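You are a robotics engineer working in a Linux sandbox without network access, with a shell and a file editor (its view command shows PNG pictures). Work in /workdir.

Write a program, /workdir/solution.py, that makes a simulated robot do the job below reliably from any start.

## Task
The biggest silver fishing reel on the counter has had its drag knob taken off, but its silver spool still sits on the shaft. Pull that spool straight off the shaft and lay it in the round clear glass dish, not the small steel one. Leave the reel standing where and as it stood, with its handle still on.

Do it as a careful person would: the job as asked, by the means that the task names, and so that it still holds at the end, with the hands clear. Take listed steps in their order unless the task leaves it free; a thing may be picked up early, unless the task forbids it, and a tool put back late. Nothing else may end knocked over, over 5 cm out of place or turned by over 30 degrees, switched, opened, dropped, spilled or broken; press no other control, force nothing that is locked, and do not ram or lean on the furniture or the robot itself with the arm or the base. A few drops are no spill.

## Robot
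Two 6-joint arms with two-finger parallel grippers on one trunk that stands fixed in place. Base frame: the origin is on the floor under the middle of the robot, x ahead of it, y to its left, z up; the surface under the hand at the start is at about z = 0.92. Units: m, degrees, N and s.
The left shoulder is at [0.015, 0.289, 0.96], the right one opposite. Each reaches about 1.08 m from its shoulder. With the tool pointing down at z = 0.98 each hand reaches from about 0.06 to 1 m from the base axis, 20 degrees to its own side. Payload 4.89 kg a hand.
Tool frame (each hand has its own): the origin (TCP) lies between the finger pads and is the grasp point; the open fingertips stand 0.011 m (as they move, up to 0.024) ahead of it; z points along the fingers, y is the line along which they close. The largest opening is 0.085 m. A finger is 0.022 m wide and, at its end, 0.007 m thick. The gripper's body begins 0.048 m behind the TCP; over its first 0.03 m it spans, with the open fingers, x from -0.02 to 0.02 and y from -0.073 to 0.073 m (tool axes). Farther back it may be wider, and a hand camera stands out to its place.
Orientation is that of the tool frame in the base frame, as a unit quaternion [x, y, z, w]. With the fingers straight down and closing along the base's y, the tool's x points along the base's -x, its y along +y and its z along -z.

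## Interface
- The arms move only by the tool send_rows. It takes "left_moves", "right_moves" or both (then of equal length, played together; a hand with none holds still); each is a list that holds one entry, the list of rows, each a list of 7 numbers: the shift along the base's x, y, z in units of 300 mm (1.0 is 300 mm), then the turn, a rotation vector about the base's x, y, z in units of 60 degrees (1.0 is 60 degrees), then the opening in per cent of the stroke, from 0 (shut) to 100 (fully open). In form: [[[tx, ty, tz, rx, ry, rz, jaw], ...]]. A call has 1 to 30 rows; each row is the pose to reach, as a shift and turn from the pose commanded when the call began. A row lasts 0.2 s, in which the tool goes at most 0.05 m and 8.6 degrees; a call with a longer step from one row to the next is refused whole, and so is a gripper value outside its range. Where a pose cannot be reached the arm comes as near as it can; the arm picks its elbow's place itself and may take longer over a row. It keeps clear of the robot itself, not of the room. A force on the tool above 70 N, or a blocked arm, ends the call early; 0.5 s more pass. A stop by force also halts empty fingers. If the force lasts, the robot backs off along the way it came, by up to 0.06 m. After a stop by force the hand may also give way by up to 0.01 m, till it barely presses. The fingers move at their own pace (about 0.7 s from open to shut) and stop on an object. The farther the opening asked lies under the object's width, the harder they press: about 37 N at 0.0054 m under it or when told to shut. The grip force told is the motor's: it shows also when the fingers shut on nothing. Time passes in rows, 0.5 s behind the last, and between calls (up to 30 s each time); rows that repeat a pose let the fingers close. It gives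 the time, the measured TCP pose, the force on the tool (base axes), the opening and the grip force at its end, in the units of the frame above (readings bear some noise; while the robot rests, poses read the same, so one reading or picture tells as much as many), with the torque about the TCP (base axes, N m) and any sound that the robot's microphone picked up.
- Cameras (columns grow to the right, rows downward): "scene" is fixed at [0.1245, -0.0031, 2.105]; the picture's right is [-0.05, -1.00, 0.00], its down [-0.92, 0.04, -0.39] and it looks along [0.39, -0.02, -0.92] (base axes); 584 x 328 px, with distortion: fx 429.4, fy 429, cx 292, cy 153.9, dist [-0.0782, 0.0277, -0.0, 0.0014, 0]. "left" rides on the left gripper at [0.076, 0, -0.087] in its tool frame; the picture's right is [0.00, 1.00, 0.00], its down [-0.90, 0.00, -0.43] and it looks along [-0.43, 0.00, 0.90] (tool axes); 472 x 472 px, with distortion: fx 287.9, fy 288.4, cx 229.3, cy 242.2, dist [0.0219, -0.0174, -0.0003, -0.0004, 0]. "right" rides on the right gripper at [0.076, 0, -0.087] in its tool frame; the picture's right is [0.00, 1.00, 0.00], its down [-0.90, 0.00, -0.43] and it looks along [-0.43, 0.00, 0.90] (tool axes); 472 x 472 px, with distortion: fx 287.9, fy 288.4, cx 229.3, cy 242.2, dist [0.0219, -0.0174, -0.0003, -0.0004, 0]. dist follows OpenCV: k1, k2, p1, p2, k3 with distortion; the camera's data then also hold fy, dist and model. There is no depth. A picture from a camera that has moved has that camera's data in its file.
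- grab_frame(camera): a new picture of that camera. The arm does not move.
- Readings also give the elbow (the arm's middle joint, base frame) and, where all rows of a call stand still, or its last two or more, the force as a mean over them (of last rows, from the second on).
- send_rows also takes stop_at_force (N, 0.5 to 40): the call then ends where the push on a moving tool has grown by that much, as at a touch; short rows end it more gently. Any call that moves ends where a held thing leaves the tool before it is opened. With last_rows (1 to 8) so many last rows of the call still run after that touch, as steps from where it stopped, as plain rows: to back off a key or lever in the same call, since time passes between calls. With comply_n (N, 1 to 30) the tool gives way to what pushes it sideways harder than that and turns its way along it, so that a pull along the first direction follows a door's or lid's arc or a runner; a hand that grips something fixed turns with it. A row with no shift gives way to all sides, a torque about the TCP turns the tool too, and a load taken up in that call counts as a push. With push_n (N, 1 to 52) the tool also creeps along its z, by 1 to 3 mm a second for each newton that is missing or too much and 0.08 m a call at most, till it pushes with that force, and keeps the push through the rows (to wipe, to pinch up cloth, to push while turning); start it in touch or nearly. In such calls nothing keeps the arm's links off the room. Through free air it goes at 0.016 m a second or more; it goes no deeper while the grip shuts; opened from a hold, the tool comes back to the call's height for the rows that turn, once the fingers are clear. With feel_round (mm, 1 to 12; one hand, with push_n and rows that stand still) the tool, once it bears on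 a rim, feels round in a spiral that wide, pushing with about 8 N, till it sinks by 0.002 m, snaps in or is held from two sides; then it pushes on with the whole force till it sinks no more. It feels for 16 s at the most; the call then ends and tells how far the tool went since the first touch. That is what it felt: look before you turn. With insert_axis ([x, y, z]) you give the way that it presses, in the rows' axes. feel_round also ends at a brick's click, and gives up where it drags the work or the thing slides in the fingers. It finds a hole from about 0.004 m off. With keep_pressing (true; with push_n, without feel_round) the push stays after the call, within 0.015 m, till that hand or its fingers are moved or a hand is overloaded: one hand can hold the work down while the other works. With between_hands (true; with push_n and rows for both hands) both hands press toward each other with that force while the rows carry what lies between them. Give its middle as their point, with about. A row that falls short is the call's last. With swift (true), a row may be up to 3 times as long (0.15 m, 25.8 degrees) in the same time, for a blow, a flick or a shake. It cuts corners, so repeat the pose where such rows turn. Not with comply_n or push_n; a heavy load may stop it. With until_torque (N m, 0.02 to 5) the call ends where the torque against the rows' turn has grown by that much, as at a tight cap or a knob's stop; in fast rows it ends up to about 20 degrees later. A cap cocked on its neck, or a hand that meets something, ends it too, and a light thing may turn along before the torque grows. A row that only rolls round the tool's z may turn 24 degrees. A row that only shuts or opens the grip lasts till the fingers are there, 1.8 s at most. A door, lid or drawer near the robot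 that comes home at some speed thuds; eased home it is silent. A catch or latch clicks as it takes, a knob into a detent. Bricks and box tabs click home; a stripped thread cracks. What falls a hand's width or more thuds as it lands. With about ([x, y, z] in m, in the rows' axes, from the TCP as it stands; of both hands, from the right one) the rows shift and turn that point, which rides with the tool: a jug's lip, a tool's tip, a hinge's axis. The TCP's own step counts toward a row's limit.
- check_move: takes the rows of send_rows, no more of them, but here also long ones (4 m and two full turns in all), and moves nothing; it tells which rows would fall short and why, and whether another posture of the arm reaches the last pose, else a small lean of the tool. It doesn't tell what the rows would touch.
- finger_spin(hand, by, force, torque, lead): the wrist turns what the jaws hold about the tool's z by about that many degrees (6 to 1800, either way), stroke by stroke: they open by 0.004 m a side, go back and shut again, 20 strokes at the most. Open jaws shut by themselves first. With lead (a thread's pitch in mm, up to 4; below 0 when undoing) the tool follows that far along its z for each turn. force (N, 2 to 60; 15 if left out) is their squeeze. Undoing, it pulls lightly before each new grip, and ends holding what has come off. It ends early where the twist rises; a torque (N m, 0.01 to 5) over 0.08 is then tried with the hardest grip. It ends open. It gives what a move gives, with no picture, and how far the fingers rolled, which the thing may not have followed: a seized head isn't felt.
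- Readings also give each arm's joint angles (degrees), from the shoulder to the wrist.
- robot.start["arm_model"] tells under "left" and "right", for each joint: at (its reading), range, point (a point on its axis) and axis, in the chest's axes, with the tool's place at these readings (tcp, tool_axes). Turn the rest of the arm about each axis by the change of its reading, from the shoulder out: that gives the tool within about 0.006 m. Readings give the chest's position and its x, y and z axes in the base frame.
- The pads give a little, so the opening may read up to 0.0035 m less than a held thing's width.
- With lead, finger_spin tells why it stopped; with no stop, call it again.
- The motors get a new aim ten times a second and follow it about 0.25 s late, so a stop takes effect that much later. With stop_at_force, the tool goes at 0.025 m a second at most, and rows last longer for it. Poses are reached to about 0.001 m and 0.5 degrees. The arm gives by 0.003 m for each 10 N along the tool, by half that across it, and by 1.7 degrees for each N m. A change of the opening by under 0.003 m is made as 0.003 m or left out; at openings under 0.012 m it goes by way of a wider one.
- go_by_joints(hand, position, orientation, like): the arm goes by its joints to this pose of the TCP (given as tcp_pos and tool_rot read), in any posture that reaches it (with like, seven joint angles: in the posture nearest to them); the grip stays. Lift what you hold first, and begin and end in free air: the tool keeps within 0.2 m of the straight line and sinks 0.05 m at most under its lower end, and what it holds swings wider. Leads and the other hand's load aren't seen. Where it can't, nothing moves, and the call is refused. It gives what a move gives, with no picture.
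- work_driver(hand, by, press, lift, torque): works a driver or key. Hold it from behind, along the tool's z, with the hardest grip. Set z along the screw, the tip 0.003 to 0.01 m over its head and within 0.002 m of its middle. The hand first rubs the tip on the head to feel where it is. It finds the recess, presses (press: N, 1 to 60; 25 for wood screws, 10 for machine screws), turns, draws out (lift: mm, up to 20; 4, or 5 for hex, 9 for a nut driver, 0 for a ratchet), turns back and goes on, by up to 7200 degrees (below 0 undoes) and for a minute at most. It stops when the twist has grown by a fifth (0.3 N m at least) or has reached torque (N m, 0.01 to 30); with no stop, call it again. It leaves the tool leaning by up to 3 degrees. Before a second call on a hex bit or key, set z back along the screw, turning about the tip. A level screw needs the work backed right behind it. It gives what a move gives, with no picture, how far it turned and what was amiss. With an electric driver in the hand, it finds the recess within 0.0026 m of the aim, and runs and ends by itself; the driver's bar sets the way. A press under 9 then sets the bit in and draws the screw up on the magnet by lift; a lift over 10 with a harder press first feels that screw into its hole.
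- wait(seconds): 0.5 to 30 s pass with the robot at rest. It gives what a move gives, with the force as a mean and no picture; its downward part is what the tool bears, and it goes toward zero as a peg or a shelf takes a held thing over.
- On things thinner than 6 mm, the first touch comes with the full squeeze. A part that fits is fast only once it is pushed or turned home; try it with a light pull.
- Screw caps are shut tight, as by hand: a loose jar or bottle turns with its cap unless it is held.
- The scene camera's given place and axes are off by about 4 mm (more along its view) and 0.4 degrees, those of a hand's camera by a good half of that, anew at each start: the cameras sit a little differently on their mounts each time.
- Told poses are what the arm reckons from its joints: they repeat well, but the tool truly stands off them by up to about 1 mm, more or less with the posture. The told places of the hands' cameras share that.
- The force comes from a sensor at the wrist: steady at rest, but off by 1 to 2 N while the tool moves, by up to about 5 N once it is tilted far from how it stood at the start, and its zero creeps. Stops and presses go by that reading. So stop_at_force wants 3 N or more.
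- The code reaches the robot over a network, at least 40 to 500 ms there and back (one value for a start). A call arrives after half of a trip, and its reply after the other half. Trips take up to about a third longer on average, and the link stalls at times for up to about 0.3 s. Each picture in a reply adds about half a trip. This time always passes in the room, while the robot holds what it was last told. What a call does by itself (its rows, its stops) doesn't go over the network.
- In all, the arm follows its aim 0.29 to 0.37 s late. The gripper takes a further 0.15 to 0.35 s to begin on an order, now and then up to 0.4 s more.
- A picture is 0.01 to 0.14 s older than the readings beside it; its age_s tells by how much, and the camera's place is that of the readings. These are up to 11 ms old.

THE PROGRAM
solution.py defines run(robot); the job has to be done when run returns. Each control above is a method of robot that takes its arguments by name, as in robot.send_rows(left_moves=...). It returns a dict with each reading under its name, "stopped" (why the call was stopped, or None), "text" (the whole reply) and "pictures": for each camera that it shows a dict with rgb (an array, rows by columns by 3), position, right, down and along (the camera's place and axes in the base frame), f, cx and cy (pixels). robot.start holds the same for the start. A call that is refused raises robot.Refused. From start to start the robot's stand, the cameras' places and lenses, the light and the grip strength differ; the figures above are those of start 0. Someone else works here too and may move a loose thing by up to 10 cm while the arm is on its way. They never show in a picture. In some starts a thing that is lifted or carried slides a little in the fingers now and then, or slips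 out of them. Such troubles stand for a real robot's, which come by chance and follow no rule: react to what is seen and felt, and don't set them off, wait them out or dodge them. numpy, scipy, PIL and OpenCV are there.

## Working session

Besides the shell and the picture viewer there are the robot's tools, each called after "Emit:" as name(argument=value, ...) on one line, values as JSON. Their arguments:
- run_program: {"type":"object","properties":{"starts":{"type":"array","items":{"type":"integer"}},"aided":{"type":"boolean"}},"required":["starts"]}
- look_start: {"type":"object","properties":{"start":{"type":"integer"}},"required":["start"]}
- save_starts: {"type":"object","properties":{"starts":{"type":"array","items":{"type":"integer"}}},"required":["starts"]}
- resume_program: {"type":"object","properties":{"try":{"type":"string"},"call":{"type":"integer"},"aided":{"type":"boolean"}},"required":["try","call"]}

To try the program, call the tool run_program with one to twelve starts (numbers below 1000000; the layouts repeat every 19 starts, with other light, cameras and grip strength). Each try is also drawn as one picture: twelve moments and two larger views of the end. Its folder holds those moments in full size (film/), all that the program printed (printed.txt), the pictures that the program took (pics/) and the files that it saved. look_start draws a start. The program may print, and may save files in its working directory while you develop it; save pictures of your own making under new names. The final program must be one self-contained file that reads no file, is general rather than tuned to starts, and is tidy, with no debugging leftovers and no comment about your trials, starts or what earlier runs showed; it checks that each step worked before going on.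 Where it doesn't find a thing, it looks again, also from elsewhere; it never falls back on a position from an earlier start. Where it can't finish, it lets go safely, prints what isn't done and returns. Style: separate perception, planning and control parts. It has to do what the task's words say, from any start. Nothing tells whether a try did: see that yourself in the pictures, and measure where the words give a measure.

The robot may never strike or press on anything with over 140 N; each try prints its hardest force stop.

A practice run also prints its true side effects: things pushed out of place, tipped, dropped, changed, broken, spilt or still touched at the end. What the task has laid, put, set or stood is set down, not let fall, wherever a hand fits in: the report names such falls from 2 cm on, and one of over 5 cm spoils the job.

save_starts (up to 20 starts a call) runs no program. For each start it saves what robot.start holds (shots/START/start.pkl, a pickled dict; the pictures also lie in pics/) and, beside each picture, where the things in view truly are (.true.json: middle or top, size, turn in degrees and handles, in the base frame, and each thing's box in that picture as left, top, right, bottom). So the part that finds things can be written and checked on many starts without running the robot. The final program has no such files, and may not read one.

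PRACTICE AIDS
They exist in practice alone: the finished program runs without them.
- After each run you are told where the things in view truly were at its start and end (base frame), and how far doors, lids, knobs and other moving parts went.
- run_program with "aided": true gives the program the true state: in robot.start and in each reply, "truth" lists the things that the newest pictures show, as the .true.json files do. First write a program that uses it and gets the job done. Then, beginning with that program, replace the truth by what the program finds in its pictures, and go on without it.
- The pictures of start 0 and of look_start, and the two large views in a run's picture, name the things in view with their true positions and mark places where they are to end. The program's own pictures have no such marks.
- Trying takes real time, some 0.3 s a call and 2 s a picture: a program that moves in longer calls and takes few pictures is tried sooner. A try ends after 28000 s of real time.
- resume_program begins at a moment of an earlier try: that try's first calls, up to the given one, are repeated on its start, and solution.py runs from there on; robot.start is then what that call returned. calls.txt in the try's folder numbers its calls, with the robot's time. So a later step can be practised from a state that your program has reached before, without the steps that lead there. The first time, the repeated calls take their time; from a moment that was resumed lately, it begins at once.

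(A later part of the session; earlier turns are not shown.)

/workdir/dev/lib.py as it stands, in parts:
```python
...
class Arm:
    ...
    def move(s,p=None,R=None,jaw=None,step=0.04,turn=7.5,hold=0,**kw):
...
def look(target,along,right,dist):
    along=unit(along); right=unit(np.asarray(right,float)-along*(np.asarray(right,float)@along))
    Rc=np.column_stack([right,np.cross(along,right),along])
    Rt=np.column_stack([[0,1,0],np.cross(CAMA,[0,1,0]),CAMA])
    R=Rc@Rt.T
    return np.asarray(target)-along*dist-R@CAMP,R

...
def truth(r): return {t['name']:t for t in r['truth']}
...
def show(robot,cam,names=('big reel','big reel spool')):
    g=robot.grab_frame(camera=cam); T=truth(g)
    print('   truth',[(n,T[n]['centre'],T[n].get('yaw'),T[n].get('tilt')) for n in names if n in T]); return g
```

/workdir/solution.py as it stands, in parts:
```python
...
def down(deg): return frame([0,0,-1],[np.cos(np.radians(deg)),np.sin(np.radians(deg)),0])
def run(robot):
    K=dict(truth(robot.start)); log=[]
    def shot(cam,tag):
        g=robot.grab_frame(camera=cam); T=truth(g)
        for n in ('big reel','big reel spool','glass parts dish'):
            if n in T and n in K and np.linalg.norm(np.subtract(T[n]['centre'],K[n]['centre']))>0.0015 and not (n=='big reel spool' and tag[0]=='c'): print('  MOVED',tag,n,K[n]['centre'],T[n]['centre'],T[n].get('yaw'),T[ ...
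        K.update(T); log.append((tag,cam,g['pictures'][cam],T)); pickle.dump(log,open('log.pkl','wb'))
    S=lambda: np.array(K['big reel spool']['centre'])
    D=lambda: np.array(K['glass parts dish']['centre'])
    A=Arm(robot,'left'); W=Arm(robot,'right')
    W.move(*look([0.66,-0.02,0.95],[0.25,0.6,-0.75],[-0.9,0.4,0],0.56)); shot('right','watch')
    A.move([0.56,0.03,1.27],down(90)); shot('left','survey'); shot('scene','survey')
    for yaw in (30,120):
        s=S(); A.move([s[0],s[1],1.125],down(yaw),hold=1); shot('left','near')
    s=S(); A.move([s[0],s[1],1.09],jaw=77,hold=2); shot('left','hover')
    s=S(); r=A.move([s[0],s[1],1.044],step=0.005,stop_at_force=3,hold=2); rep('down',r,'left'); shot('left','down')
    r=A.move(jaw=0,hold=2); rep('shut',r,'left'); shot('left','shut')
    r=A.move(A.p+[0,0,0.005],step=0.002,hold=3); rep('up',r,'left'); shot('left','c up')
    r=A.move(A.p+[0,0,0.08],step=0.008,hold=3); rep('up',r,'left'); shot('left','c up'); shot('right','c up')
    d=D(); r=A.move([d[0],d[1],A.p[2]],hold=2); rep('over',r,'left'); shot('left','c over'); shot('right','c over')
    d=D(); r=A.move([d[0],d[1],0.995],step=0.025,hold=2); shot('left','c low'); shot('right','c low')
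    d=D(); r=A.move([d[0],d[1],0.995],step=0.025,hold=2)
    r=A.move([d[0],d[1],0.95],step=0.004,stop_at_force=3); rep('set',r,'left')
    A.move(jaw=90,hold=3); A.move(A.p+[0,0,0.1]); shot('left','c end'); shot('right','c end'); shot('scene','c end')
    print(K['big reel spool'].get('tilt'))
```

Emit:
run_program(starts=[6,7,8,9,10,11,12,13,14,15,16,17], aided=true)

```text
start 6: the program ran to its end; ended at 45 s after 33 calls; force stops 0; side effects: none; picture: runs/005_start6/film.png
truly, at the start (base frame, m): big reel middle [0.646, 0.025, 0.988], turned -90.0 degrees; big reel bail middle [0.67, 0.031, 1.039], turned to -0.0 degrees (shut 0.0, open 140.0); glass parts dish middle [0.555, -0.133, 0.93], turned -90.0 degrees; big reel spool middle [0.688, 0.025, 1.033], turned -90.0 degrees; big reel rotor middle [0.688, 0.025, 1.007], turned to -4.5 degrees (shut 0.0, open 360.0); big reel drag knob middle [0.565, 0.3, 0.929], turned -90.0 degrees; big reel handle middle [0.712, 0.048, 0.964], turned 180.0 degrees; big reel screw cap middle [0.682, 0.007, 0.957], turned -1.0 degrees; big reel handle grip middle [0.74, 0.103, 0.97], turned to 1.5 degrees (shut 0.0, open 360.0)
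truly, at the end (base frame, m): big reel middle [0.646, 0.025, 0.988], turned -90.0 degrees; big reel spool middle [0.555, -0.133, 0.947], turned -90.0 degrees; glass parts dish middle [0.555, -0.133, 0.93], turned -90.0 degrees; big reel bail middle [0.67, 0.031, 1.039], turned to -0.0 degrees (shut 0.0, open 140.0); big reel screw cap middle [0.683, 0.007, 0.957], turned 0.0 degrees; big reel rotor middle [0.688, 0.025, 1.007], turned to -4.2 degrees (shut 0.0, open 360.0); big reel anti-reverse switch middle [0.714, 0.022, 0.967], turned to 0.0 degrees (shut 0.0, open 50.0); big reel handle middle [0.712, 0.048, 0.964], turned -180.0 degrees; brass shim washer middle [0.686, -0.386, 0.924], turned -90.0 degrees; brass shim washer middle [0.666, -0.404, 0.924], turned -90.0 degrees; steel washer dish middle [0.68, -0.4, 0.927], turned -90.0 degrees; brass shim washer middle [0.692, -0.412, 0.924], turned -90.0 degrees; twisted tissue middle [0.903, -0.071, 0.928]; ballpoint pen middle [0.903, -0.278, 0.925], turned -142.0 degrees; crumpled tissue middle [0.88, 0.106, 0.928]; small reel bail middle [0.977, -0.035, 1.01], turned to -0.0 degrees (shut 0.0, open 140.0)
truly, parts that move: big reel bail turns from 0 (shut) to 140 (open) degrees: -0 at the start, -0 to -0 on the way, -0 at the end; big reel rotor turns from 0 (shut) to 360 (open) degrees: -4.5 at the start, -4.5 to -4.2 on the way, -4.2 at the end; big reel handle grip turns from 0 (shut) to 360 (open) degrees: 1.5 at the start, 1.5 to 1.5 on the way, 1.5 at the end; small reel bail turns from 0 (shut) to 140 (open) degrees: -0 at the start, -0 to -0 on the way, -0 at the end; small reel rotor turns from 0 (shut) to 360 (open) degrees: -1.1 at the start, -1.1 to -1.1 on the way, -1.1 at the end; big reel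 anti-reverse switch turns from 0 (shut) to 50 (open) degrees: 0 at the start, 0 to 0 on the way, 0 at the end
down 18.7 1.0441 F 0.3 op 0.0651 0.0 [] | shut 21.1 1.0441 F 0.1 op 0.0573 19.9 [] | up 23.6 1.0487 F -0.8 op 0.0573 19.6 ['heard: pop'] | up 27.8 1.129 F -0.7 op 0.0573 19.8 [] | over 31.2 1.1287 F -0.3 op 0.0573 19.3 [] | set 40.2 0.9584 F 0.8 op 0.0573 19.7 ['stopped in row 12 (left hand): the force on the tool changed'] | 0

start 7: the program ran to its end; ended at 44 s after 33 calls; force stops 0; side effects: none; picture: runs/005_start7/film.png
truly, at the start (base frame, m): big reel middle [0.696, 0.075, 0.988], turned -90.0 degrees; big reel drag knob middle [0.615, 0.35, 0.929], turned -90.0 degrees; big reel bail middle [0.72, 0.081, 1.039], turned to -0.0 degrees (shut 0.0, open 140.0); big reel spool middle [0.738, 0.075, 1.033], turned -90.0 degrees; big reel rotor middle [0.738, 0.075, 1.007], turned to -4.5 degrees (shut 0.0, open 360.0); big reel handle middle [0.762, 0.098, 0.964], turned 180.0 degrees; big reel handle grip middle [0.79, 0.153, 0.97], turned to 1.5 degrees (shut 0.0, open 360.0); big reel screw cap middle [0.732, 0.057, 0.957], turned -1.0 degrees; glass parts dish middle [0.605, -0.083, 0.93], turned -90.0 degrees
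truly, at the end (base frame, m): big reel middle [0.696, 0.075, 0.988], turned -90.0 degrees; big reel spool middle [0.606, -0.083, 0.947], turned -90.0 degrees; glass parts dish middle [0.605, -0.083, 0.93], turned -90.0 degrees; big reel bail middle [0.72, 0.081, 1.039], turned to -0.0 degrees (shut 0.0, open 140.0); big reel screw cap middle [0.732, 0.057, 0.957], turned 0.0 degrees; big reel rotor middle [0.738, 0.075, 1.007], turned to -4.1 degrees (shut 0.0, open 360.0); big reel anti-reverse switch middle [0.764, 0.072, 0.967], turned to 0.0 degrees (shut 0.0, open 50.0); big reel handle middle [0.762, 0.098, 0.964], turned 180.0 degrees; big reel handle grip middle [0.789, 0.153, 0.97], turned to 1.5 degrees (shut 0.0, open 360.0); brass shim washer middle [0.736, -0.336, 0.924], turned -90.0 degrees; brass shim washer middle [0.716, -0.354, 0.924], turned -90.0 degrees; steel washer dish middle [0.73, -0.35, 0.927], turned -90.0 degrees; brass shim washer middle [0.742, -0.362, 0.924], turned -90.0 degrees; twisted tissue middle [0.953, -0.021, 0.928]; ballpoint pen middle [0.953, -0.228, 0.925], turned -142.0 degrees; crumpled tissue middle [0.93, 0.156, 0.928]
truly, parts that move: big reel bail turns from 0 (shut) to 140 (open) degrees: -0 at the start, -0 to -0 on the way, -0 at the end; big reel rotor turns from 0 (shut) to 360 (open) degrees: -4.5 at the start, -4.5 to -4.1 on the way, -4.1 at the end; big reel handle grip turns from 0 (shut) to 360 (open) degrees: 1.5 at the start, 1.5 to 1.5 on the way, 1.5 at the end; small reel bail turns from 0 (shut) to 140 (open) degrees: -0 at the start, -0 to -0 on the way, -0 at the end; small reel rotor turns from 0 (shut) to 360 (open) degrees: -1.1 at the start, -1.1 to -1.1 on the way, -1.1 at the end; big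 reel anti-reverse switch turns from 0 (shut) to 50 (open) degrees: 0 at the start, 0 to 0 on the way, 0 at the end
down 19.6 1.0442 F -0.6 op 0.0653 0.0 [] | shut 21.8 1.0443 F -0.5 op 0.0571 30.3 ['heard: pop'] | up 24.1 1.0489 F -0.8 op 0.0571 31.0 [] | up 28.1 1.129 F -1.1 op 0.0571 30.2 [] | over 31.2 1.1291 F -1.3 op 0.0571 30.8 [] | set 39.6 0.9587 F 0.6 op 0.0571 30.1 ['stopped in row 12 (left hand): the force on the tool changed'] | 0

start 8: the program ran to its end; ended at 44 s after 33 calls; force stops 0; side effects: none; picture: runs/005_start8/film.png
truly, at the start (base frame, m): big reel middle [0.646, 0.075, 0.988], turned -90.0 degrees; big reel bail middle [0.67, 0.081, 1.039], turned to -0.0 degrees (shut 0.0, open 140.0); big reel spool middle [0.688, 0.075, 1.033], turned -90.0 degrees; big reel rotor middle [0.688, 0.075, 1.007], turned to -4.5 degrees (shut 0.0, open 360.0); big reel handle middle [0.712, 0.098, 0.964], turned 180.0 degrees; big reel drag knob middle [0.565, 0.35, 0.929], turned -90.0 degrees; big reel screw cap middle [0.682, 0.057, 0.957], turned -1.0 degrees; big reel handle grip middle [0.74, 0.153, 0.97], turned to 1.5 degrees (shut 0.0, open 360.0); glass parts dish middle [0.555, -0.083, 0.93], turned -90.0 degrees
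truly, at the end (base frame, m): big reel middle [0.646, 0.075, 0.988], turned -90.0 degrees; big reel spool middle [0.555, -0.083, 0.947], turned -90.0 degrees; glass parts dish middle [0.555, -0.083, 0.93], turned -90.0 degrees; big reel bail middle [0.67, 0.081, 1.039], turned to -0.0 degrees (shut 0.0, open 140.0); big reel screw cap middle [0.683, 0.057, 0.957], turned 0.0 degrees; big reel rotor middle [0.688, 0.075, 1.007], turned to -4.3 degrees (shut 0.0, open 360.0); big reel anti-reverse switch middle [0.714, 0.072, 0.967], turned to 0.0 degrees (shut 0.0, open 50.0); big reel handle middle [0.712, 0.098, 0.964], turned 180.0 degrees; big reel handle grip middle [0.74, 0.153, 0.97], turned to 1.5 degrees (shut 0.0, open 360.0); brass shim washer middle [0.686, -0.336, 0.924], turned -90.0 degrees; brass shim washer middle [0.666, -0.354, 0.924], turned -90.0 degrees; steel washer dish middle [0.68, -0.35, 0.927], turned -90.0 degrees; brass shim washer middle [0.692, -0.362, 0.924], turned -90.0 degrees; twisted tissue middle [0.903, -0.021, 0.928]; ballpoint pen middle [0.903, -0.228, 0.925], turned -142.0 degrees; crumpled tissue middle [0.88, 0.156, 0.928]
truly, parts that move: big reel bail turns from 0 (shut) to 140 (open) degrees: -0 at the start, -0 to -0 on the way, -0 at the end; big reel rotor turns from 0 (shut) to 360 (open) degrees: -4.5 at the start, -4.5 to -4.3 on the way, -4.3 at the end; big reel handle grip turns from 0 (shut) to 360 (open) degrees: 1.5 at the start, 1.5 to 1.5 on the way, 1.5 at the end; small reel bail turns from 0 (shut) to 140 (open) degrees: -0 at the start, -0 to -0 on the way, -0 at the end; small reel rotor turns from 0 (shut) to 360 (open) degrees: -1.1 at the start, -1.1 to -1.1 on the way, -1.1 at the end; big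 reel anti-reverse switch turns from 0 (shut) to 50 (open) degrees: 0 at the start, 0 to 0 on the way, 0 at the end
down 18.0 1.0438 F -0.2 op 0.0653 0.0 [] | shut 20.3 1.044 F -0.3 op 0.0571 39.2 ['heard: pop'] | up 22.8 1.0486 F -1.0 op 0.0571 39.2 [] | up 26.9 1.1289 F -1.0 op 0.0571 39.1 [] | over 30.1 1.1288 F -0.9 op 0.0571 39.0 [] | set 38.8 0.9585 F 0.0 op 0.0571 38.8 ['stopped in row 12 (left hand): the force on the tool changed'] | 0

start 9: the program ran to its end; ended at 39 s after 33 calls; force stops 0; side effects: none; picture: runs/005_start9/film.png
truly, at the start (base frame, m): big reel middle [0.646, 0.025, 0.988], turned -90.0 degrees; big reel bail middle [0.67, 0.031, 1.039], turned to -0.0 degrees (shut 0.0, open 140.0); big reel drag knob middle [0.565, 0.3, 0.929], turned -90.0 degrees; big reel spool middle [0.688, 0.025, 1.033], turned -90.0 degrees; big reel rotor middle [0.688, 0.025, 1.007], turned to -4.5 degrees (shut 0.0, open 360.0); brass shim washer middle [0.666, -0.404, 0.924], turned -90.0 degrees; glass parts dish middle [0.555, -0.133, 0.93], turned -90.0 degrees; brass shim washer middle [0.686, -0.386, 0.924], turned -90.0 degrees; steel washer dish middle [0.68, -0.4, 0.927], turned -90.0 degrees; big reel handle middle [0.712, 0.048, 0.964], turned 180.0 degrees; brass shim washer middle [0.692, -0.412, 0.924], turned -90.0 degrees; big reel handle grip middle [0.74, 0.103, 0.97], turned to 1.5 degrees (shut 0.0, open 360.0); big reel anti-reverse switch middle [0.714, 0.022, 0.967], turned to 0.0 degrees (shut 0.0, open 50.0); big reel screw cap middle [0.682, 0.007, 0.957], turned -1.0 degrees; reel oil bottle cap middle [0.81, -0.54, 1.018], turned -90.0 degrees; toothbrush middle [0.66, -0.63, 0.928], turned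 -93.0 degrees
truly, at the end (base frame, m): big reel middle [0.646, 0.025, 0.988], turned -90.0 degrees; big reel spool middle [0.555, -0.133, 0.947], turned -90.0 degrees; glass parts dish middle [0.555, -0.133, 0.93], turned -90.0 degrees; big reel bail middle [0.67, 0.031, 1.039], turned to -0.0 degrees (shut 0.0, open 140.0); big reel screw cap middle [0.682, 0.007, 0.957], turned 0.0 degrees; big reel rotor middle [0.688, 0.025, 1.007], turned to -4.3 degrees (shut 0.0, open 360.0); big reel anti-reverse switch middle [0.714, 0.022, 0.967], turned to 0.0 degrees (shut 0.0, open 50.0); big reel handle middle [0.712, 0.048, 0.964], turned 180.0 degrees; big reel handle grip middle [0.739, 0.103, 0.97], turned to 1.5 degrees (shut 0.0, open 360.0); brass shim washer middle [0.686, -0.386, 0.924], turned -90.0 degrees; brass shim washer middle [0.666, -0.404, 0.924], turned -90.0 degrees; steel washer dish middle [0.68, -0.4, 0.927], turned -90.0 degrees; brass shim washer middle [0.692, -0.412, 0.924], turned -90.0 degrees; twisted tissue middle [0.903, -0.071, 0.928]; ballpoint pen middle [0.903, -0.278, 0.925], turned -142.0 degrees; crumpled tissue middle [0.88, 0.106, 0.928]
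truly, parts that move: big reel bail turns from 0 (shut) to 140 (open) degrees: -0 at the start, -0 to -0 on the way, -0 at the end; big reel rotor turns from 0 (shut) to 360 (open) degrees: -4.5 at the start, -4.5 to -4.3 on the way, -4.3 at the end; big reel handle grip turns from 0 (shut) to 360 (open) degrees: 1.5 at the start, 1.5 to 1.5 on the way, 1.5 at the end; big reel anti-reverse switch turns from 0 (shut) to 50 (open) degrees: 0 at the start, 0 to 0 on the way, 0 at the end; small reel bail turns from 0 (shut) to 140 (open) degrees: -0 at the start, -0 to -0 on the way, -0 at the end; small reel rotor turns from 0 (shut) to 360 (open) degrees: -1.1 at the start, -1.1 to -1.1 on the way, -1.1 at the end
down 17.4 1.0436 F 0.5 op 0.0651 0.1 [] | shut 19.5 1.0439 F 0.6 op 0.0573 38.3 [] | up 21.6 1.0487 F -0.5 op 0.0573 38.0 ['heard: pop'] | up 25.2 1.1287 F -0.1 op 0.0573 38.0 [] | over 27.9 1.1289 F -0.3 op 0.0573 38.4 [] | set 35.1 0.9583 F 1.4 op 0.0573 38.2 ['stopped in row 12 (left hand): the force on the tool changed'] | 0

start 10: the program ran to its end; ended at 43 s after 33 calls; force stops 0; side effects: none; picture: runs/005_start10/film.png
truly, at the start (base frame, m): big reel middle [0.696, 0.075, 0.988], turned -90.0 degrees; glass parts dish middle [0.605, -0.083, 0.93], turned -90.0 degrees; brass shim washer middle [0.716, -0.354, 0.924], turned -90.0 degrees; brass shim washer middle [0.736, -0.336, 0.924], turned -90.0 degrees; steel washer dish middle [0.73, -0.35, 0.927], turned -90.0 degrees; brass shim washer middle [0.742, -0.362, 0.924], turned -90.0 degrees; big reel bail middle [0.72, 0.081, 1.039], turned to -0.0 degrees (shut 0.0, open 140.0); big reel spool middle [0.738, 0.075, 1.033], turned -90.0 degrees
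truly, at the end (base frame, m): big reel middle [0.696, 0.075, 0.988], turned -90.0 degrees; big reel spool middle [0.605, -0.083, 0.947], turned -90.0 degrees; glass parts dish middle [0.605, -0.083, 0.93], turned -90.0 degrees; big reel bail middle [0.72, 0.081, 1.039], turned to -0.0 degrees (shut 0.0, open 140.0); big reel screw cap middle [0.732, 0.057, 0.957], turned 0.0 degrees; big reel rotor middle [0.738, 0.075, 1.007], turned to -4.3 degrees (shut 0.0, open 360.0); big reel anti-reverse switch middle [0.764, 0.072, 0.967], turned to 0.0 degrees (shut 0.0, open 50.0); big reel handle middle [0.762, 0.098, 0.964], turned 180.0 degrees; brass shim washer middle [0.736, -0.336, 0.924], turned -90.0 degrees; brass shim washer middle [0.716, -0.354, 0.924], turned -90.0 degrees; steel washer dish middle [0.73, -0.35, 0.927], turned -90.0 degrees; brass shim washer middle [0.742, -0.362, 0.924], turned -90.0 degrees; twisted tissue middle [0.953, -0.021, 0.928]; ballpoint pen middle [0.953, -0.228, 0.925], turned -142.0 degrees; crumpled tissue middle [0.93, 0.156, 0.928]; small reel bail middle [1.027, 0.015, 1.01], turned to -0.0 degrees (shut 0.0, open 140.0)
truly, parts that move: big reel bail turns from 0 (shut) to 140 (open) degrees: -0 at the start, -0 to -0 on the way, -0 at the end; big reel rotor turns from 0 (shut) to 360 (open) degrees: -4.5 at the start, -4.5 to -4.3 on the way, -4.3 at the end; big reel handle grip turns from 0 (shut) to 360 (open) degrees: 1.5 at the start, 1.5 to 1.5 on the way, 1.5 at the end; small reel bail turns from 0 (shut) to 140 (open) degrees: -0 at the start, -0 to -0 on the way, -0 at the end; small reel rotor turns from 0 (shut) to 360 (open) degrees: -1.1 at the start, -1.1 to -1.1 on the way, -1.1 at the end; big reel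 anti-reverse switch turns from 0 (shut) to 50 (open) degrees: 0 at the start, 0 to 0 on the way, 0 at the end
down 18.2 1.0439 F 0.4 op 0.0651 0.0 [] | shut 20.4 1.0441 F 0.6 op 0.0573 28.7 [] | up 22.8 1.0487 F -0.6 op 0.0573 29.2 ['heard: pop'] | up 26.8 1.1292 F -1.2 op 0.0573 28.5 [] | over 30.1 1.1286 F -0.4 op 0.0573 29.2 [] | set 38.7 0.9584 F 1.7 op 0.0573 28.4 ['stopped in row 12 (left hand): the force on the tool changed'] | 0

start 11: the program ran to its end; ended at 41 s after 33 calls; force stops 0; side effects: none; picture: runs/005_start11/film.png
truly, at the start (base frame, m): big reel middle [0.646, 0.075, 0.988], turned -90.0 degrees; big reel drag knob middle [0.565, 0.35, 0.929], turned -90.0 degrees; big reel bail middle [0.67, 0.081, 1.039], turned to -0.0 degrees (shut 0.0, open 140.0); glass parts dish middle [0.555, -0.083, 0.93], turned -90.0 degrees; big reel spool middle [0.688, 0.075, 1.033], turned -90.0 degrees; big reel rotor middle [0.688, 0.075, 1.007], turned to -4.5 degrees (shut 0.0, open 360.0); big reel handle middle [0.712, 0.098, 0.964], turned 180.0 degrees; big reel handle grip middle [0.74, 0.153, 0.97], turned to 1.5 degrees (shut 0.0, open 360.0); big reel screw cap middle [0.682, 0.057, 0.957], turned -1.0 degrees; steel washer dish middle [0.68, -0.35, 0.927], turned -90.0 degrees
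truly, at the end (base frame, m): big reel middle [0.646, 0.075, 0.988], turned -90.0 degrees; big reel spool middle [0.555, -0.083, 0.947], turned -87.0 degrees; glass parts dish middle [0.555, -0.083, 0.93], turned -90.0 degrees; big reel bail middle [0.67, 0.081, 1.039], turned to -0.0 degrees (shut 0.0, open 140.0); big reel screw cap middle [0.683, 0.057, 0.957], turned 0.0 degrees; big reel rotor middle [0.688, 0.075, 1.007], turned to -4.3 degrees (shut 0.0, open 360.0); big reel anti-reverse switch middle [0.714, 0.072, 0.967], turned to 0.0 degrees (shut 0.0, open 50.0); big reel handle middle [0.712, 0.098, 0.964], turned 180.0 degrees; brass shim washer middle [0.686, -0.336, 0.924], turned -90.0 degrees; brass shim washer middle [0.666, -0.354, 0.924], turned -90.0 degrees; steel washer dish middle [0.68, -0.35, 0.927], turned -90.0 degrees; brass shim washer middle [0.692, -0.362, 0.924], turned -90.0 degrees; twisted tissue middle [0.903, -0.021, 0.928]; ballpoint pen middle [0.903, -0.228, 0.925], turned -142.0 degrees; crumpled tissue middle [0.88, 0.156, 0.928]; small reel bail middle [0.977, 0.015, 1.01], turned to -0.0 degrees (shut 0.0, open 140.0)
truly, parts that move: big reel bail turns from 0 (shut) to 140 (open) degrees: -0 at the start, -0 to -0 on the way, -0 at the end; big reel rotor turns from 0 (shut) to 360 (open) degrees: -4.5 at the start, -4.5 to -4.3 on the way, -4.3 at the end; big reel handle grip turns from 0 (shut) to 360 (open) degrees: 1.5 at the start, 1.5 to 1.5 on the way, 1.5 at the end; small reel bail turns from 0 (shut) to 140 (open) degrees: -0 at the start, -0 to -0 on the way, -0 at the end; small reel rotor turns from 0 (shut) to 360 (open) degrees: -1.1 at the start, -1.1 to -1.1 on the way, -1.1 at the end; stripped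 reel bail turns from 0 (shut) to 140 (open) degrees: -0 at the start, -0 to -0 on the way, -0 at the end; stripped reel rotor turns from 0 (shut) to 360 (open) degrees: 0 at the start, 0 to 0 on the way, 0 at the end; big reel anti-reverse switch turns from 0 (shut) to 50 (open) degrees: 0 at the start, 0 to 0 on the way, 0 at the end
down 17.3 1.0442 F 0.5 op 0.0651 0.1 [] | shut 20.1 1.0444 F 0.2 op 0.0572 28.8 [] | up 22.3 1.0487 F -0.4 op 0.0572 28.3 ['heard: pop'] | up 26.2 1.1287 F -1.2 op 0.0572 28.8 [] | over 29.1 1.1291 F -0.3 op 0.0567 27.4 [] | set 36.7 0.9632 F -0.3 op 0.0567 27.9 ['stopped in row 11 (left hand): the force on the tool changed'] | 0

start 12: the program ran to its end; ended at 42 s after 33 calls; force stops 0; side effects: none; picture: runs/005_start12/film.png
truly, at the start (base frame, m): big reel middle [0.646, 0.075, 0.988], turned -90.0 degrees; glass parts dish middle [0.555, -0.083, 0.93], turned -90.0 degrees; big reel bail middle [0.67, 0.081, 1.039], turned to -0.0 degrees (shut 0.0, open 140.0); big reel spool middle [0.688, 0.075, 1.033], turned -90.0 degrees; big reel rotor middle [0.688, 0.075, 1.007], turned to -4.5 degrees (shut 0.0, open 360.0); big reel drag knob middle [0.565, 0.35, 0.929], turned -90.0 degrees; big reel screw cap middle [0.682, 0.057, 0.957], turned -1.0 degrees; big reel handle middle [0.712, 0.098, 0.964], turned 180.0 degrees; steel washer dish middle [0.68, -0.35, 0.927], turned -90.0 degrees; big reel handle grip middle [0.74, 0.153, 0.97], turned to 1.5 degrees (shut 0.0, open 360.0)
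truly, at the end (base frame, m): big reel middle [0.646, 0.075, 0.988], turned -90.0 degrees; glass parts dish middle [0.555, -0.085, 0.93], turned -93.0 degrees; big reel spool middle [0.652, -0.143, 0.949], turned 59.0 degrees; big reel screw cap middle [0.683, 0.057, 0.957], turned -180.0 degrees; big reel rotor middle [0.688, 0.075, 1.007], turned to 34.2 degrees (shut 0.0, open 360.0); big reel bail middle [0.678, 0.091, 1.039], turned to -0.0 degrees (shut 0.0, open 140.0); big reel handle middle [0.713, 0.098, 0.96], turned 180.0 degrees; brass shim washer middle [0.686, -0.336, 0.924], turned -90.0 degrees; big reel handle grip middle [0.741, 0.153, 0.963], turned to 1.5 degrees (shut 0.0, open 360.0); brass shim washer middle [0.666, -0.354, 0.924], turned -90.0 degrees; steel washer dish middle [0.68, -0.35, 0.927], turned -90.0 degrees; brass shim washer middle [0.692, -0.362, 0.924], turned -90.0 degrees; twisted tissue middle [0.903, -0.021, 0.928]; ballpoint pen middle [0.903, -0.228, 0.925], turned -142.0 degrees; crumpled tissue middle [0.88, 0.156, 0.928]; small reel bail middle [0.977, 0.015, 1.01], turned to -0.0 degrees (shut 0.0, open 140.0)
truly, parts that move: big reel bail turns from 0 (shut) to 140 (open) degrees: -0 at the start, -0 to -0 on the way, -0 at the end; big reel rotor turns from 0 (shut) to 360 (open) degrees: -4.5 at the start, -4.5 to 34.2 on the way, 34.2 at the end; big reel handle grip turns from 0 (shut) to 360 (open) degrees: 1.5 at the start, 1.5 to 1.5 on the way, 1.5 at the end; small reel bail turns from 0 (shut) to 140 (open) degrees: -0 at the start, -0 to -0 on the way, -0 at the end; small reel rotor turns from 0 (shut) to 360 (open) degrees: -1.1 at the start, -1.1 to -1.1 on the way, -1.1 at the end
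down 17.7 1.0442 F -0.1 op 0.0653 0.0 [] | shut 19.9 1.0445 F 2.6 op 0.0571 38.0 [] | up 22.2 1.0487 F -0.6 op 0.0571 37.1 ['heard: pop'] | up 26.2 1.1287 F -1.1 op 0.0571 37.5 [] | over 28.6 1.1293 F 0.1 op 0.0 6.4 ['stopped in row 5 (left hand): the held thing left the tool; '] |   MOVED c over glass parts dish [0.555, -0.083, 0.93] [0.555, -0.085, 0.93] -93.0 0
set 37.0 0.9502 F 0.0 op 0.0 30.0 [] | 92

start 13: the program ran to its end; ended at 39 s after 33 calls; force stops 0; side effects: none; picture: runs/005_start13/film.png
truly, at the start (base frame, m): big reel middle [0.646, 0.075, 0.988], turned -90.0 degrees; big reel bail middle [0.67, 0.081, 1.039], turned to -0.0 degrees (shut 0.0, open 140.0); glass parts dish middle [0.555, -0.083, 0.93], turned -90.0 degrees; big reel spool middle [0.688, 0.075, 1.033], turned -90.0 degrees; big reel rotor middle [0.688, 0.075, 1.007], turned to -4.5 degrees (shut 0.0, open 360.0)
truly, at the end (base frame, m): big reel middle [0.646, 0.075, 0.988], turned -90.0 degrees; glass parts dish middle [0.555, -0.083, 0.93], turned -90.0 degrees; big reel bail middle [0.67, 0.081, 1.039], turned to -0.0 degrees (shut 0.0, open 140.0); big reel screw cap middle [0.683, 0.057, 0.957], turned 0.0 degrees; big reel spool middle [0.689, 0.075, 1.034], turned -87.0 degrees; big reel rotor middle [0.688, 0.075, 1.007], turned to -4.2 degrees (shut 0.0, open 360.0); big reel anti-reverse switch middle [0.714, 0.072, 0.967], turned to 0.0 degrees (shut 0.0, open 50.0); big reel handle middle [0.712, 0.098, 0.964], turned -180.0 degrees; big reel handle grip middle [0.74, 0.153, 0.97], turned to 1.5 degrees (shut 0.0, open 360.0); brass shim washer middle [0.686, -0.336, 0.924], turned -90.0 degrees; brass shim washer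 middle [0.666, -0.354, 0.924], turned -90.0 degrees; steel washer dish middle [0.68, -0.35, 0.927], turned -90.0 degrees; brass shim washer middle [0.692, -0.362, 0.924], turned -90.0 degrees; twisted tissue middle [0.903, -0.021, 0.928]; ballpoint pen middle [0.903, -0.228, 0.925], turned -142.0 degrees; crumpled tissue middle [0.88, 0.156, 0.928]
truly, parts that move: big reel bail turns from 0 (shut) to 140 (open) degrees: -0 at the start, -0 to -0 on the way, -0 at the end; big reel rotor turns from 0 (shut) to 360 (open) degrees: -4.5 at the start, -4.5 to -4.2 on the way, -4.2 at the end; big reel handle grip turns from 0 (shut) to 360 (open) degrees: 1.5 at the start, 1.5 to 1.5 on the way, 1.5 at the end; small reel bail turns from 0 (shut) to 140 (open) degrees: -0 at the start, -0 to -0 on the way, -0 at the end; small reel rotor turns from 0 (shut) to 360 (open) degrees: -1.1 at the start, -1.1 to -1.1 on the way, -1.1 at the end; big reel anti-reverse switch turns from 0 (shut) to 50 (open) degrees: 0 at the start, 0 to 0 on the way, 0 at the end
down 16.6 1.044 F -0.3 op 0.0654 0.0 [] | shut 18.8 1.0441 F 0.2 op 0.0574 38.7 [] | up 20.9 1.0488 F -0.5 op 0.0574 38.8 ['heard: pop'] | up 24.1 1.1284 F -0.4 op 0.038 2.2 ['stopped in row 13 (left hand): the held thing left the tool;'] | over 26.8 1.1287 F 0.1 op 0.0 30.9 [] | set 34.6 0.9504 F -0.1 op 0.0 32.1 [] | 0

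start 14: the program ran to its end; ended at 46 s after 33 calls; force stops 0; side effects: none; picture: runs/005_start14/film.png
truly, at the start (base frame, m): big reel middle [0.646, 0.075, 0.988], turned -90.0 degrees; brass shim washer middle [0.666, -0.354, 0.924], turned -90.0 degrees; brass shim washer middle [0.686, -0.336, 0.924], turned -90.0 degrees; steel washer dish middle [0.68, -0.35, 0.927], turned -90.0 degrees; brass shim washer middle [0.692, -0.362, 0.924], turned -90.0 degrees; glass parts dish middle [0.555, -0.083, 0.93], turned -90.0 degrees; big reel bail middle [0.67, 0.081, 1.039], turned to -0.0 degrees (shut 0.0, open 140.0); big reel spool middle [0.688, 0.075, 1.033], turned -90.0 degrees; big reel rotor middle [0.688, 0.075, 1.007], turned to -4.5 degrees (shut 0.0, open 360.0); big reel screw cap middle [0.682, 0.057, 0.957], turned -1.0 degrees; toothbrush middle [0.66, -0.58, 0.928], turned -93.0 degrees; cross screwdriver middle [0.73, -0.58, 0.932], turned -86.0 degrees; ballpoint pen middle [0.903, -0.228, 0.925], turned -142.0 degrees
truly, at the end (base frame, m): big reel middle [0.646, 0.075, 0.988], turned -90.0 degrees; big reel spool middle [0.556, -0.083, 0.947], turned -87.0 degrees; glass parts dish middle [0.555, -0.083, 0.93], turned -90.0 degrees; big reel bail middle [0.67, 0.081, 1.039], turned to -0.0 degrees (shut 0.0, open 140.0); big reel screw cap middle [0.682, 0.057, 0.957], turned 0.0 degrees; big reel rotor middle [0.688, 0.075, 1.007], turned to -4.3 degrees (shut 0.0, open 360.0); big reel anti-reverse switch middle [0.714, 0.072, 0.967], turned to 0.0 degrees (shut 0.0, open 50.0); big reel handle middle [0.712, 0.098, 0.964], turned 180.0 degrees; brass shim washer middle [0.686, -0.336,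 0.924], turned -90.0 degrees; brass shim washer middle [0.666, -0.354, 0.924], turned -90.0 degrees; steel washer dish middle [0.68, -0.35, 0.927], turned -90.0 degrees; brass shim washer middle [0.692, -0.362, 0.924], turned -90.0 degrees; twisted tissue middle [0.903, -0.021, 0.928]; ballpoint pen middle [0.903, -0.228, 0.925], turned -142.0 degrees; crumpled tissue middle [0.88, 0.156, 0.928]; small reel bail middle [0.977, 0.015, 1.01], turned to -0.0 degrees (shut 0.0, open 140.0)
truly, parts that move: big reel bail turns from 0 (shut) to 140 (open) degrees: -0 at the start, -0 to -0 on the way, -0 at the end; big reel rotor turns from 0 (shut) to 360 (open) degrees: -4.5 at the start, -4.5 to -4.3 on the way, -4.3 at the end; big reel handle grip turns from 0 (shut) to 360 (open) degrees: 1.5 at the start, 1.5 to 1.5 on the way, 1.5 at the end; small reel bail turns from 0 (shut) to 140 (open) degrees: -0 at the start, -0 to -0 on the way, -0 at the end; small reel rotor turns from 0 (shut) to 360 (open) degrees: -1.1 at the start, -1.1 to -1.1 on the way, -1.1 at the end; big reel anti-reverse switch turns from 0 (shut) to 50 (open) degrees: 0 at the start, 0 to 0 on the way, 0 at the end
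down 19.1 1.0441 F 0.1 op 0.0653 0.1 [] | shut 21.7 1.0442 F -0.3 op 0.0571 20.6 [] | up 24.3 1.0486 F -0.3 op 0.0571 20.5 ['heard: pop'] | up 28.5 1.129 F -0.5 op 0.0571 20.6 [] | over 31.9 1.129 F -0.8 op 0.0571 21.1 [] | set 40.8 0.9629 F 1.2 op 0.0568 19.6 ['stopped in row 11 (left hand): the force on the tool changed'] | 0

start 15: the program ran to its end; ended at 49 s after 33 calls; force stops 0; side effects: none; picture: runs/005_start15/film.png
truly, at the start (base frame, m): big reel middle [0.646, 0.075, 0.988], turned -90.0 degrees; big reel bail middle [0.67, 0.081, 1.039], turned to -0.0 degrees (shut 0.0, open 140.0); big reel spool middle [0.688, 0.075, 1.033], turned -90.0 degrees; big reel drag knob middle [0.565, 0.35, 0.929], turned -90.0 degrees; big reel rotor middle [0.688, 0.075, 1.007], turned to -4.5 degrees (shut 0.0, open 360.0); big reel handle middle [0.712, 0.098, 0.964], turned 180.0 degrees; big reel handle grip middle [0.74, 0.153, 0.97], turned to 1.5 degrees (shut 0.0, open 360.0); glass parts dish middle [0.555, -0.083, 0.93], turned -90.0 degrees; brass shim washer middle [0.666, -0.354, 0.924], turned -90.0 degrees; brass shim washer middle [0.686, -0.336, 0.924], turned -90.0 degrees; steel washer dish middle [0.68, -0.35, 0.927], turned -90.0 degrees; brass shim washer middle [0.692, -0.362, 0.924], turned -90.0 degrees
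truly, at the end (base frame, m): big reel middle [0.646, 0.075, 0.988], turned -90.0 degrees; big reel spool middle [0.555, -0.083, 0.947], turned -90.0 degrees; glass parts dish middle [0.555, -0.083, 0.93], turned -90.0 degrees; big reel bail middle [0.67, 0.081, 1.039], turned to -0.0 degrees (shut 0.0, open 140.0); big reel screw cap middle [0.682, 0.057, 0.957], turned 0.0 degrees; big reel rotor middle [0.688, 0.075, 1.007], turned to -4.3 degrees (shut 0.0, open 360.0); big reel anti-reverse switch middle [0.714, 0.072, 0.967], turned to 0.0 degrees (shut 0.0, open 50.0); big reel handle middle [0.712, 0.098, 0.964], turned 180.0 degrees; big reel handle grip middle [0.74, 0.153, 0.97], turned to 1.5 degrees (shut 0.0, open 360.0); brass shim washer middle [0.686, -0.336, 0.924], turned -90.0 degrees; brass shim washer middle [0.666, -0.354, 0.924], turned -90.0 degrees; steel washer dish middle [0.68, -0.35, 0.927], turned -90.0 degrees; brass shim washer middle [0.692, -0.362, 0.924], turned -90.0 degrees; twisted tissue middle [0.903, -0.021, 0.928]; ballpoint pen middle [0.903, -0.228, 0.925], turned -142.0 degrees; crumpled tissue middle [0.88, 0.156, 0.928]
truly, parts that move: big reel bail turns from 0 (shut) to 140 (open) degrees: -0 at the start, -0 to -0 on the way, -0 at the end; big reel rotor turns from 0 (shut) to 360 (open) degrees: -4.5 at the start, -4.5 to -4.3 on the way, -4.3 at the end; big reel handle grip turns from 0 (shut) to 360 (open) degrees: 1.5 at the start, 1.5 to 1.5 on the way, 1.5 at the end; small reel bail turns from 0 (shut) to 140 (open) degrees: -0 at the start, -0 to -0 on the way, -0 at the end; small reel rotor turns from 0 (shut) to 360 (open) degrees: -1.1 at the start, -1.1 to -1.1 on the way, -1.1 at the end; stripped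 reel bail turns from 0 (shut) to 140 (open) degrees: -0 at the start, -0 to -0 on the way, -0 at the end; stripped reel rotor turns from 0 (shut) to 360 (open) degrees: 0 at the start, 0 to 0 on the way, 0 at the end; big reel anti-reverse switch turns from 0 (shut) to 50 (open) degrees: 0 at the start, 0 to 0 on the way, 0 at the end
down 20.2 1.0442 F 0.6 op 0.0651 0.0 [] | shut 22.7 1.0445 F 1.0 op 0.0573 38.3 [] | up 25.5 1.0493 F -0.5 op 0.0573 38.2 ['heard: pop'] | up 29.9 1.1285 F -1.2 op 0.0573 38.5 [] | over 33.8 1.1289 F -0.8 op 0.0573 38.3 [] | set 43.5 0.9588 F 2.1 op 0.0573 38.2 ['stopped in row 12 (left hand): the force on the tool changed'] | 0

start 16: the program ran to its end; ended at 44 s after 33 calls; force stops 0; side effects: none; picture: runs/005_start16/film.png
truly, at the start (base frame, m): big reel middle [0.646, 0.075, 0.988], turned -90.0 degrees; glass parts dish middle [0.555, -0.083, 0.93], turned -90.0 degrees; brass shim washer middle [0.666, -0.354, 0.924], turned -90.0 degrees; brass shim washer middle [0.686, -0.336, 0.924], turned -90.0 degrees; steel washer dish middle [0.68, -0.35, 0.927], turned -90.0 degrees; brass shim washer middle [0.692, -0.362, 0.924], turned -90.0 degrees; big reel bail middle [0.67, 0.081, 1.039], turned to -0.0 degrees (shut 0.0, open 140.0); big reel spool middle [0.688, 0.075, 1.033], turned -90.0 degrees; big reel rotor middle [0.688, 0.075, 1.007], turned to -4.5 degrees (shut 0.0, open 360.0); big reel screw cap middle [0.682, 0.057, 0.957], turned -1.0 degrees; big reel handle middle [0.712, 0.098, 0.964], turned 180.0 degrees
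truly, at the end (base frame, m): big reel middle [0.646, 0.075, 0.988], turned -90.0 degrees; big reel spool middle [0.555, -0.084, 0.947], turned -90.0 degrees; glass parts dish middle [0.555, -0.083, 0.93], turned -90.0 degrees; big reel bail middle [0.67, 0.081, 1.039], turned to -0.0 degrees (shut 0.0, open 140.0); big reel screw cap middle [0.683, 0.057, 0.957], turned 0.0 degrees; big reel rotor middle [0.688, 0.075, 1.007], turned to -4.3 degrees (shut 0.0, open 360.0); big reel anti-reverse switch middle [0.714, 0.072, 0.967], turned to 0.0 degrees (shut 0.0, open 50.0); big reel handle middle [0.712, 0.098, 0.964], turned 180.0 degrees; brass shim washer middle [0.686, -0.336, 0.924], turned -90.0 degrees; brass shim washer middle [0.666, -0.354, 0.924], turned -90.0 degrees; steel washer dish middle [0.68, -0.35, 0.927], turned -90.0 degrees; brass shim washer middle [0.692, -0.362, 0.924], turned -90.0 degrees; twisted tissue middle [0.903, -0.021, 0.928]; ballpoint pen middle [0.903, -0.228, 0.925], turned -142.0 degrees; crumpled tissue middle [0.88, 0.156, 0.928]; small reel bail middle [0.977, 0.015, 1.01], turned to -0.0 degrees (shut 0.0, open 140.0)
truly, parts that move: big reel bail turns from 0 (shut) to 140 (open) degrees: -0 at the start, -0 to -0 on the way, -0 at the end; big reel rotor turns from 0 (shut) to 360 (open) degrees: -4.5 at the start, -4.5 to -4.3 on the way, -4.3 at the end; big reel handle grip turns from 0 (shut) to 360 (open) degrees: 1.5 at the start, 1.5 to 1.5 on the way, 1.5 at the end; small reel bail turns from 0 (shut) to 140 (open) degrees: -0 at the start, -0 to -0 on the way, -0 at the end; small reel rotor turns from 0 (shut) to 360 (open) degrees: -1.1 at the start, -1.1 to -1.1 on the way, -1.1 at the end; big reel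 anti-reverse switch turns from 0 (shut) to 50 (open) degrees: 0 at the start, 0 to 0 on the way, 0 at the end
down 18.4 1.0442 F 0.4 op 0.0652 0.1 [] | shut 20.7 1.0444 F 0.8 op 0.0572 29.3 [] | up 23.2 1.0493 F -0.5 op 0.0572 28.4 ['heard: pop'] | up 27.3 1.1286 F -1.2 op 0.0572 28.5 [] | over 30.6 1.1295 F -0.3 op 0.0572 28.9 [] | set 39.3 0.9587 F 1.3 op 0.0572 28.6 ['stopped in row 12 (left hand): the force on the tool changed'] | 0

start 17: the program ran to its end; ended at 36 s after 33 calls; force stops 0; side effects: none; picture: runs/005_start17/film.png
truly, at the start (base frame, m): big reel middle [0.646, 0.075, 0.988], turned -90.0 degrees; big reel bail middle [0.67, 0.081, 1.039], turned to -0.0 degrees (shut 0.0, open 140.0); big reel spool middle [0.688, 0.075, 1.033], turned -90.0 degrees; big reel rotor middle [0.688, 0.075, 1.007], turned to -4.5 degrees (shut 0.0, open 360.0); big reel handle middle [0.712, 0.098, 0.964], turned 180.0 degrees; big reel drag knob middle [0.565, 0.35, 0.929], turned -90.0 degrees; big reel screw cap middle [0.682, 0.057, 0.957], turned -1.0 degrees; big reel handle grip middle [0.74, 0.153, 0.97], turned to 1.5 degrees (shut 0.0, open 360.0); glass parts dish middle [0.555, -0.083, 0.93], turned -90.0 degrees
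truly, at the end (base frame, m): big reel middle [0.646, 0.076, 0.988], turned -90.0 degrees; big reel spool middle [0.555, -0.083, 0.947], turned -88.0 degrees; glass parts dish middle [0.555, -0.083, 0.93], turned -90.0 degrees; big reel bail middle [0.67, 0.082, 1.039], turned to -0.0 degrees (shut 0.0, open 140.0); big reel screw cap middle [0.682, 0.057, 0.957], turned 0.0 degrees; big reel rotor middle [0.688, 0.076, 1.007], turned to -4.2 degrees (shut 0.0, open 360.0); big reel anti-reverse switch middle [0.714, 0.073, 0.967], turned to 0.0 degrees (shut 0.0, open 50.0); big reel handle middle [0.712, 0.098, 0.964], turned -180.0 degrees; brass shim washer middle [0.686, -0.336, 0.924], turned -90.0 degrees; brass shim washer middle [0.666, -0.354, 0.924], turned -90.0 degrees; steel washer dish middle [0.68, -0.35, 0.927], turned -90.0 degrees; brass shim washer middle [0.692, -0.362, 0.924], turned -90.0 degrees; twisted tissue middle [0.903, -0.021, 0.928]; ballpoint pen middle [0.903, -0.228, 0.925], turned -142.0 degrees; crumpled tissue middle [0.88, 0.156, 0.928]; small reel bail middle [0.977, 0.015, 1.01], turned to -0.0 degrees (shut 0.0, open 140.0)
truly, parts that move: big reel bail turns from 0 (shut) to 140 (open) degrees: -0 at the start, -0 to -0 on the way, -0 at the end; big reel rotor turns from 0 (shut) to 360 (open) degrees: -4.5 at the start, -4.5 to -4.2 on the way, -4.2 at the end; big reel handle grip turns from 0 (shut) to 360 (open) degrees: 1.5 at the start, 1.5 to 1.5 on the way, 1.5 at the end; small reel bail turns from 0 (shut) to 140 (open) degrees: -0 at the start, -0 to -0 on the way, -0 at the end; small reel rotor turns from 0 (shut) to 360 (open) degrees: -1.1 at the start, -1.1 to -1.1 on the way, -1.1 at the end; stripped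 reel bail turns from 0 (shut) to 140 (open) degrees: -0 at the start, -0 to -0 on the way, -0 at the end; big reel anti-reverse switch turns from 0 (shut) to 50 (open) degrees: 0 at the start, 0 to 0 on the way, 0 at the end
down 15.5 1.044 F 0.3 op 0.0651 0.1 [] | shut 17.6 1.0445 F 0.1 op 0.0572 36.3 [] | up 19.6 1.0489 F -0.3 op 0.0572 36.5 ['heard: pop'] | up 23.2 1.1287 F -0.5 op 0.0572 35.9 [] | over 25.8 1.1288 F -0.1 op 0.0568 35.3 [] | set 32.7 0.9602 F 1.1 op 0.0568 35.3 ['stopped in row 11 (left hand): the force on the tool changed'] | 0
```

```bash
cd /workdir
python3 -c "
from PIL import Image
import glob
fs=sorted(glob.glob('runs/005_start12/pics/*.png')); print([f[-14:] for f in fs[-8:]])
im=Image.new('RGB',(472*3,472*2))
for i,f in enumerate([fs[-7],fs[-6],fs[-4],fs[-3],fs[-2],fs[-1]]): a=Image.open(f); a.thumbnail((472,472)); im.paste(a,(472*(i%3),472*(i//3)))
im.save('/tmp/a.png')"
```

```text
['/024_right.png', 's/026_left.png', '/027_right.png', 's/030_left.png', '/031_right.png', 's/037_left.png', '/038_right.png', '/039_scene.png']
```

View /tmp/a.png

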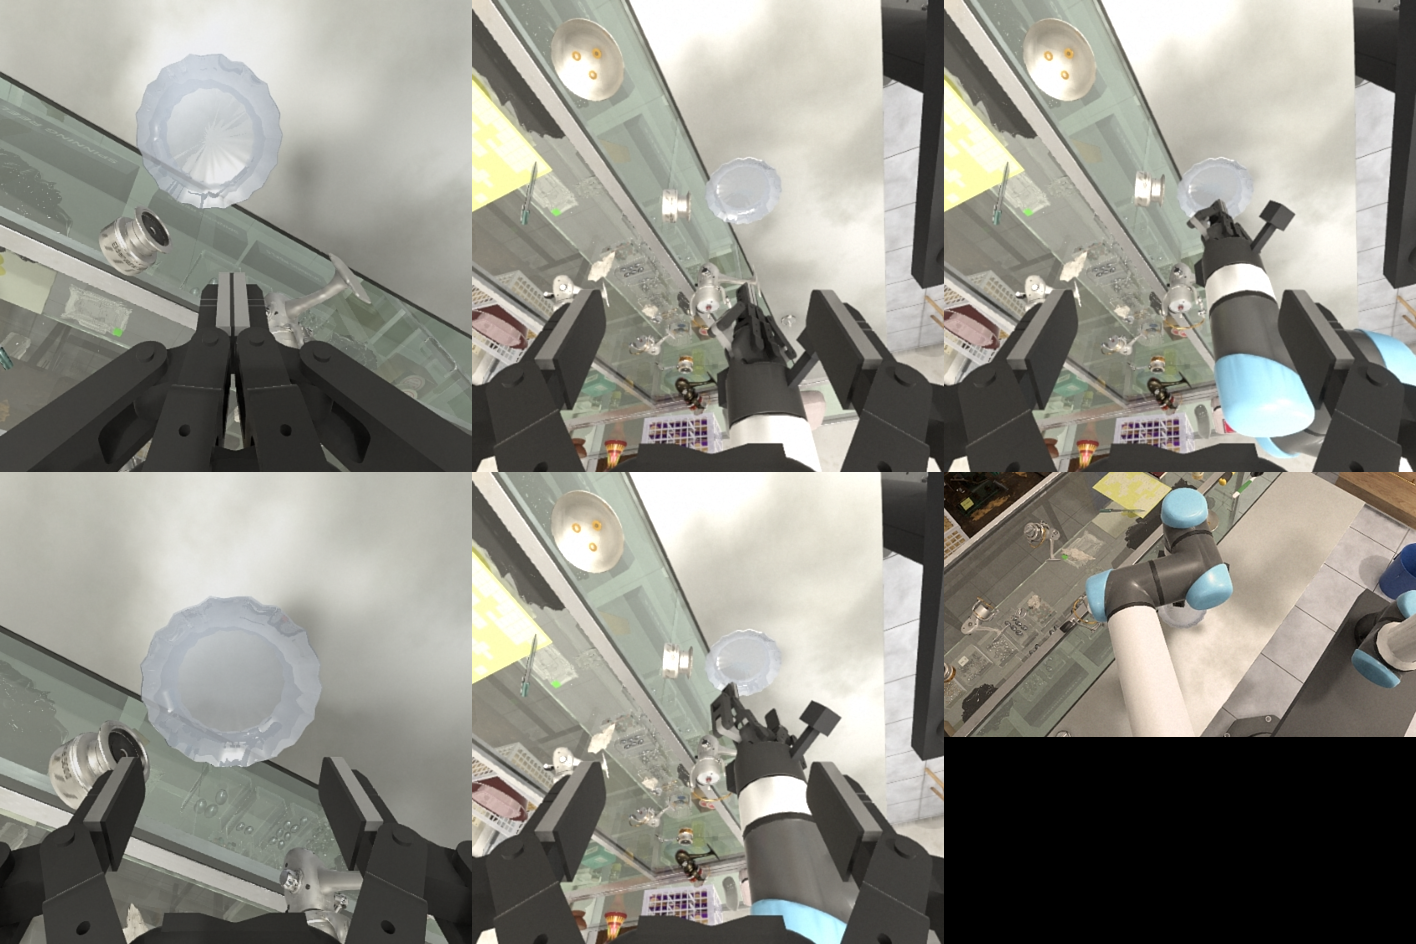

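```bash
cd /workdir; cp solution.py dev/aided1.py; python3 - <<'EOF'
s=open('dev/aided1.py').read()
open('dev/lib.py','w').write(s[:s.index('def run(')])
EOF
cat dev/lib.py > solution.py; cat >> solution.py <<'EOF'
def run(robot):
    s=np.array(truth(robot.start)['big reel spool']['centre'])
    A=Arm(robot,'left'); W=Arm(robot,'right')
    W.move([0.45,-0.42,1.25])
    A.move([s[0],s[1],1.125],down(120)); A.move([s[0],s[1],1.09],jaw=77,hold=2)
    A.move([s[0],s[1],1.062],step=0.005,hold=2); A.move(jaw=0,hold=2); A.move(A.p+[0,0,0.08],step=0.008)
    A.move([0.52,0.02,1.2],down(180),hold=2)
    g=show(robot,'left'); c=np.array(truth(g)['big reel spool']['centre']); print(A.p)
    for el in (-0.5,0,0.7):
        W.move(*look(c,[0,1,el],[-1,0,0],0.17),hold=2); show(robot,'right')
    W.move(W.p+[0,-0.1,0]); W.move(*look(s,[0,1,-0.5],[-1,0,0],0.22),hold=2); show(robot,'right')
EOF
```

```text
(no output)
```

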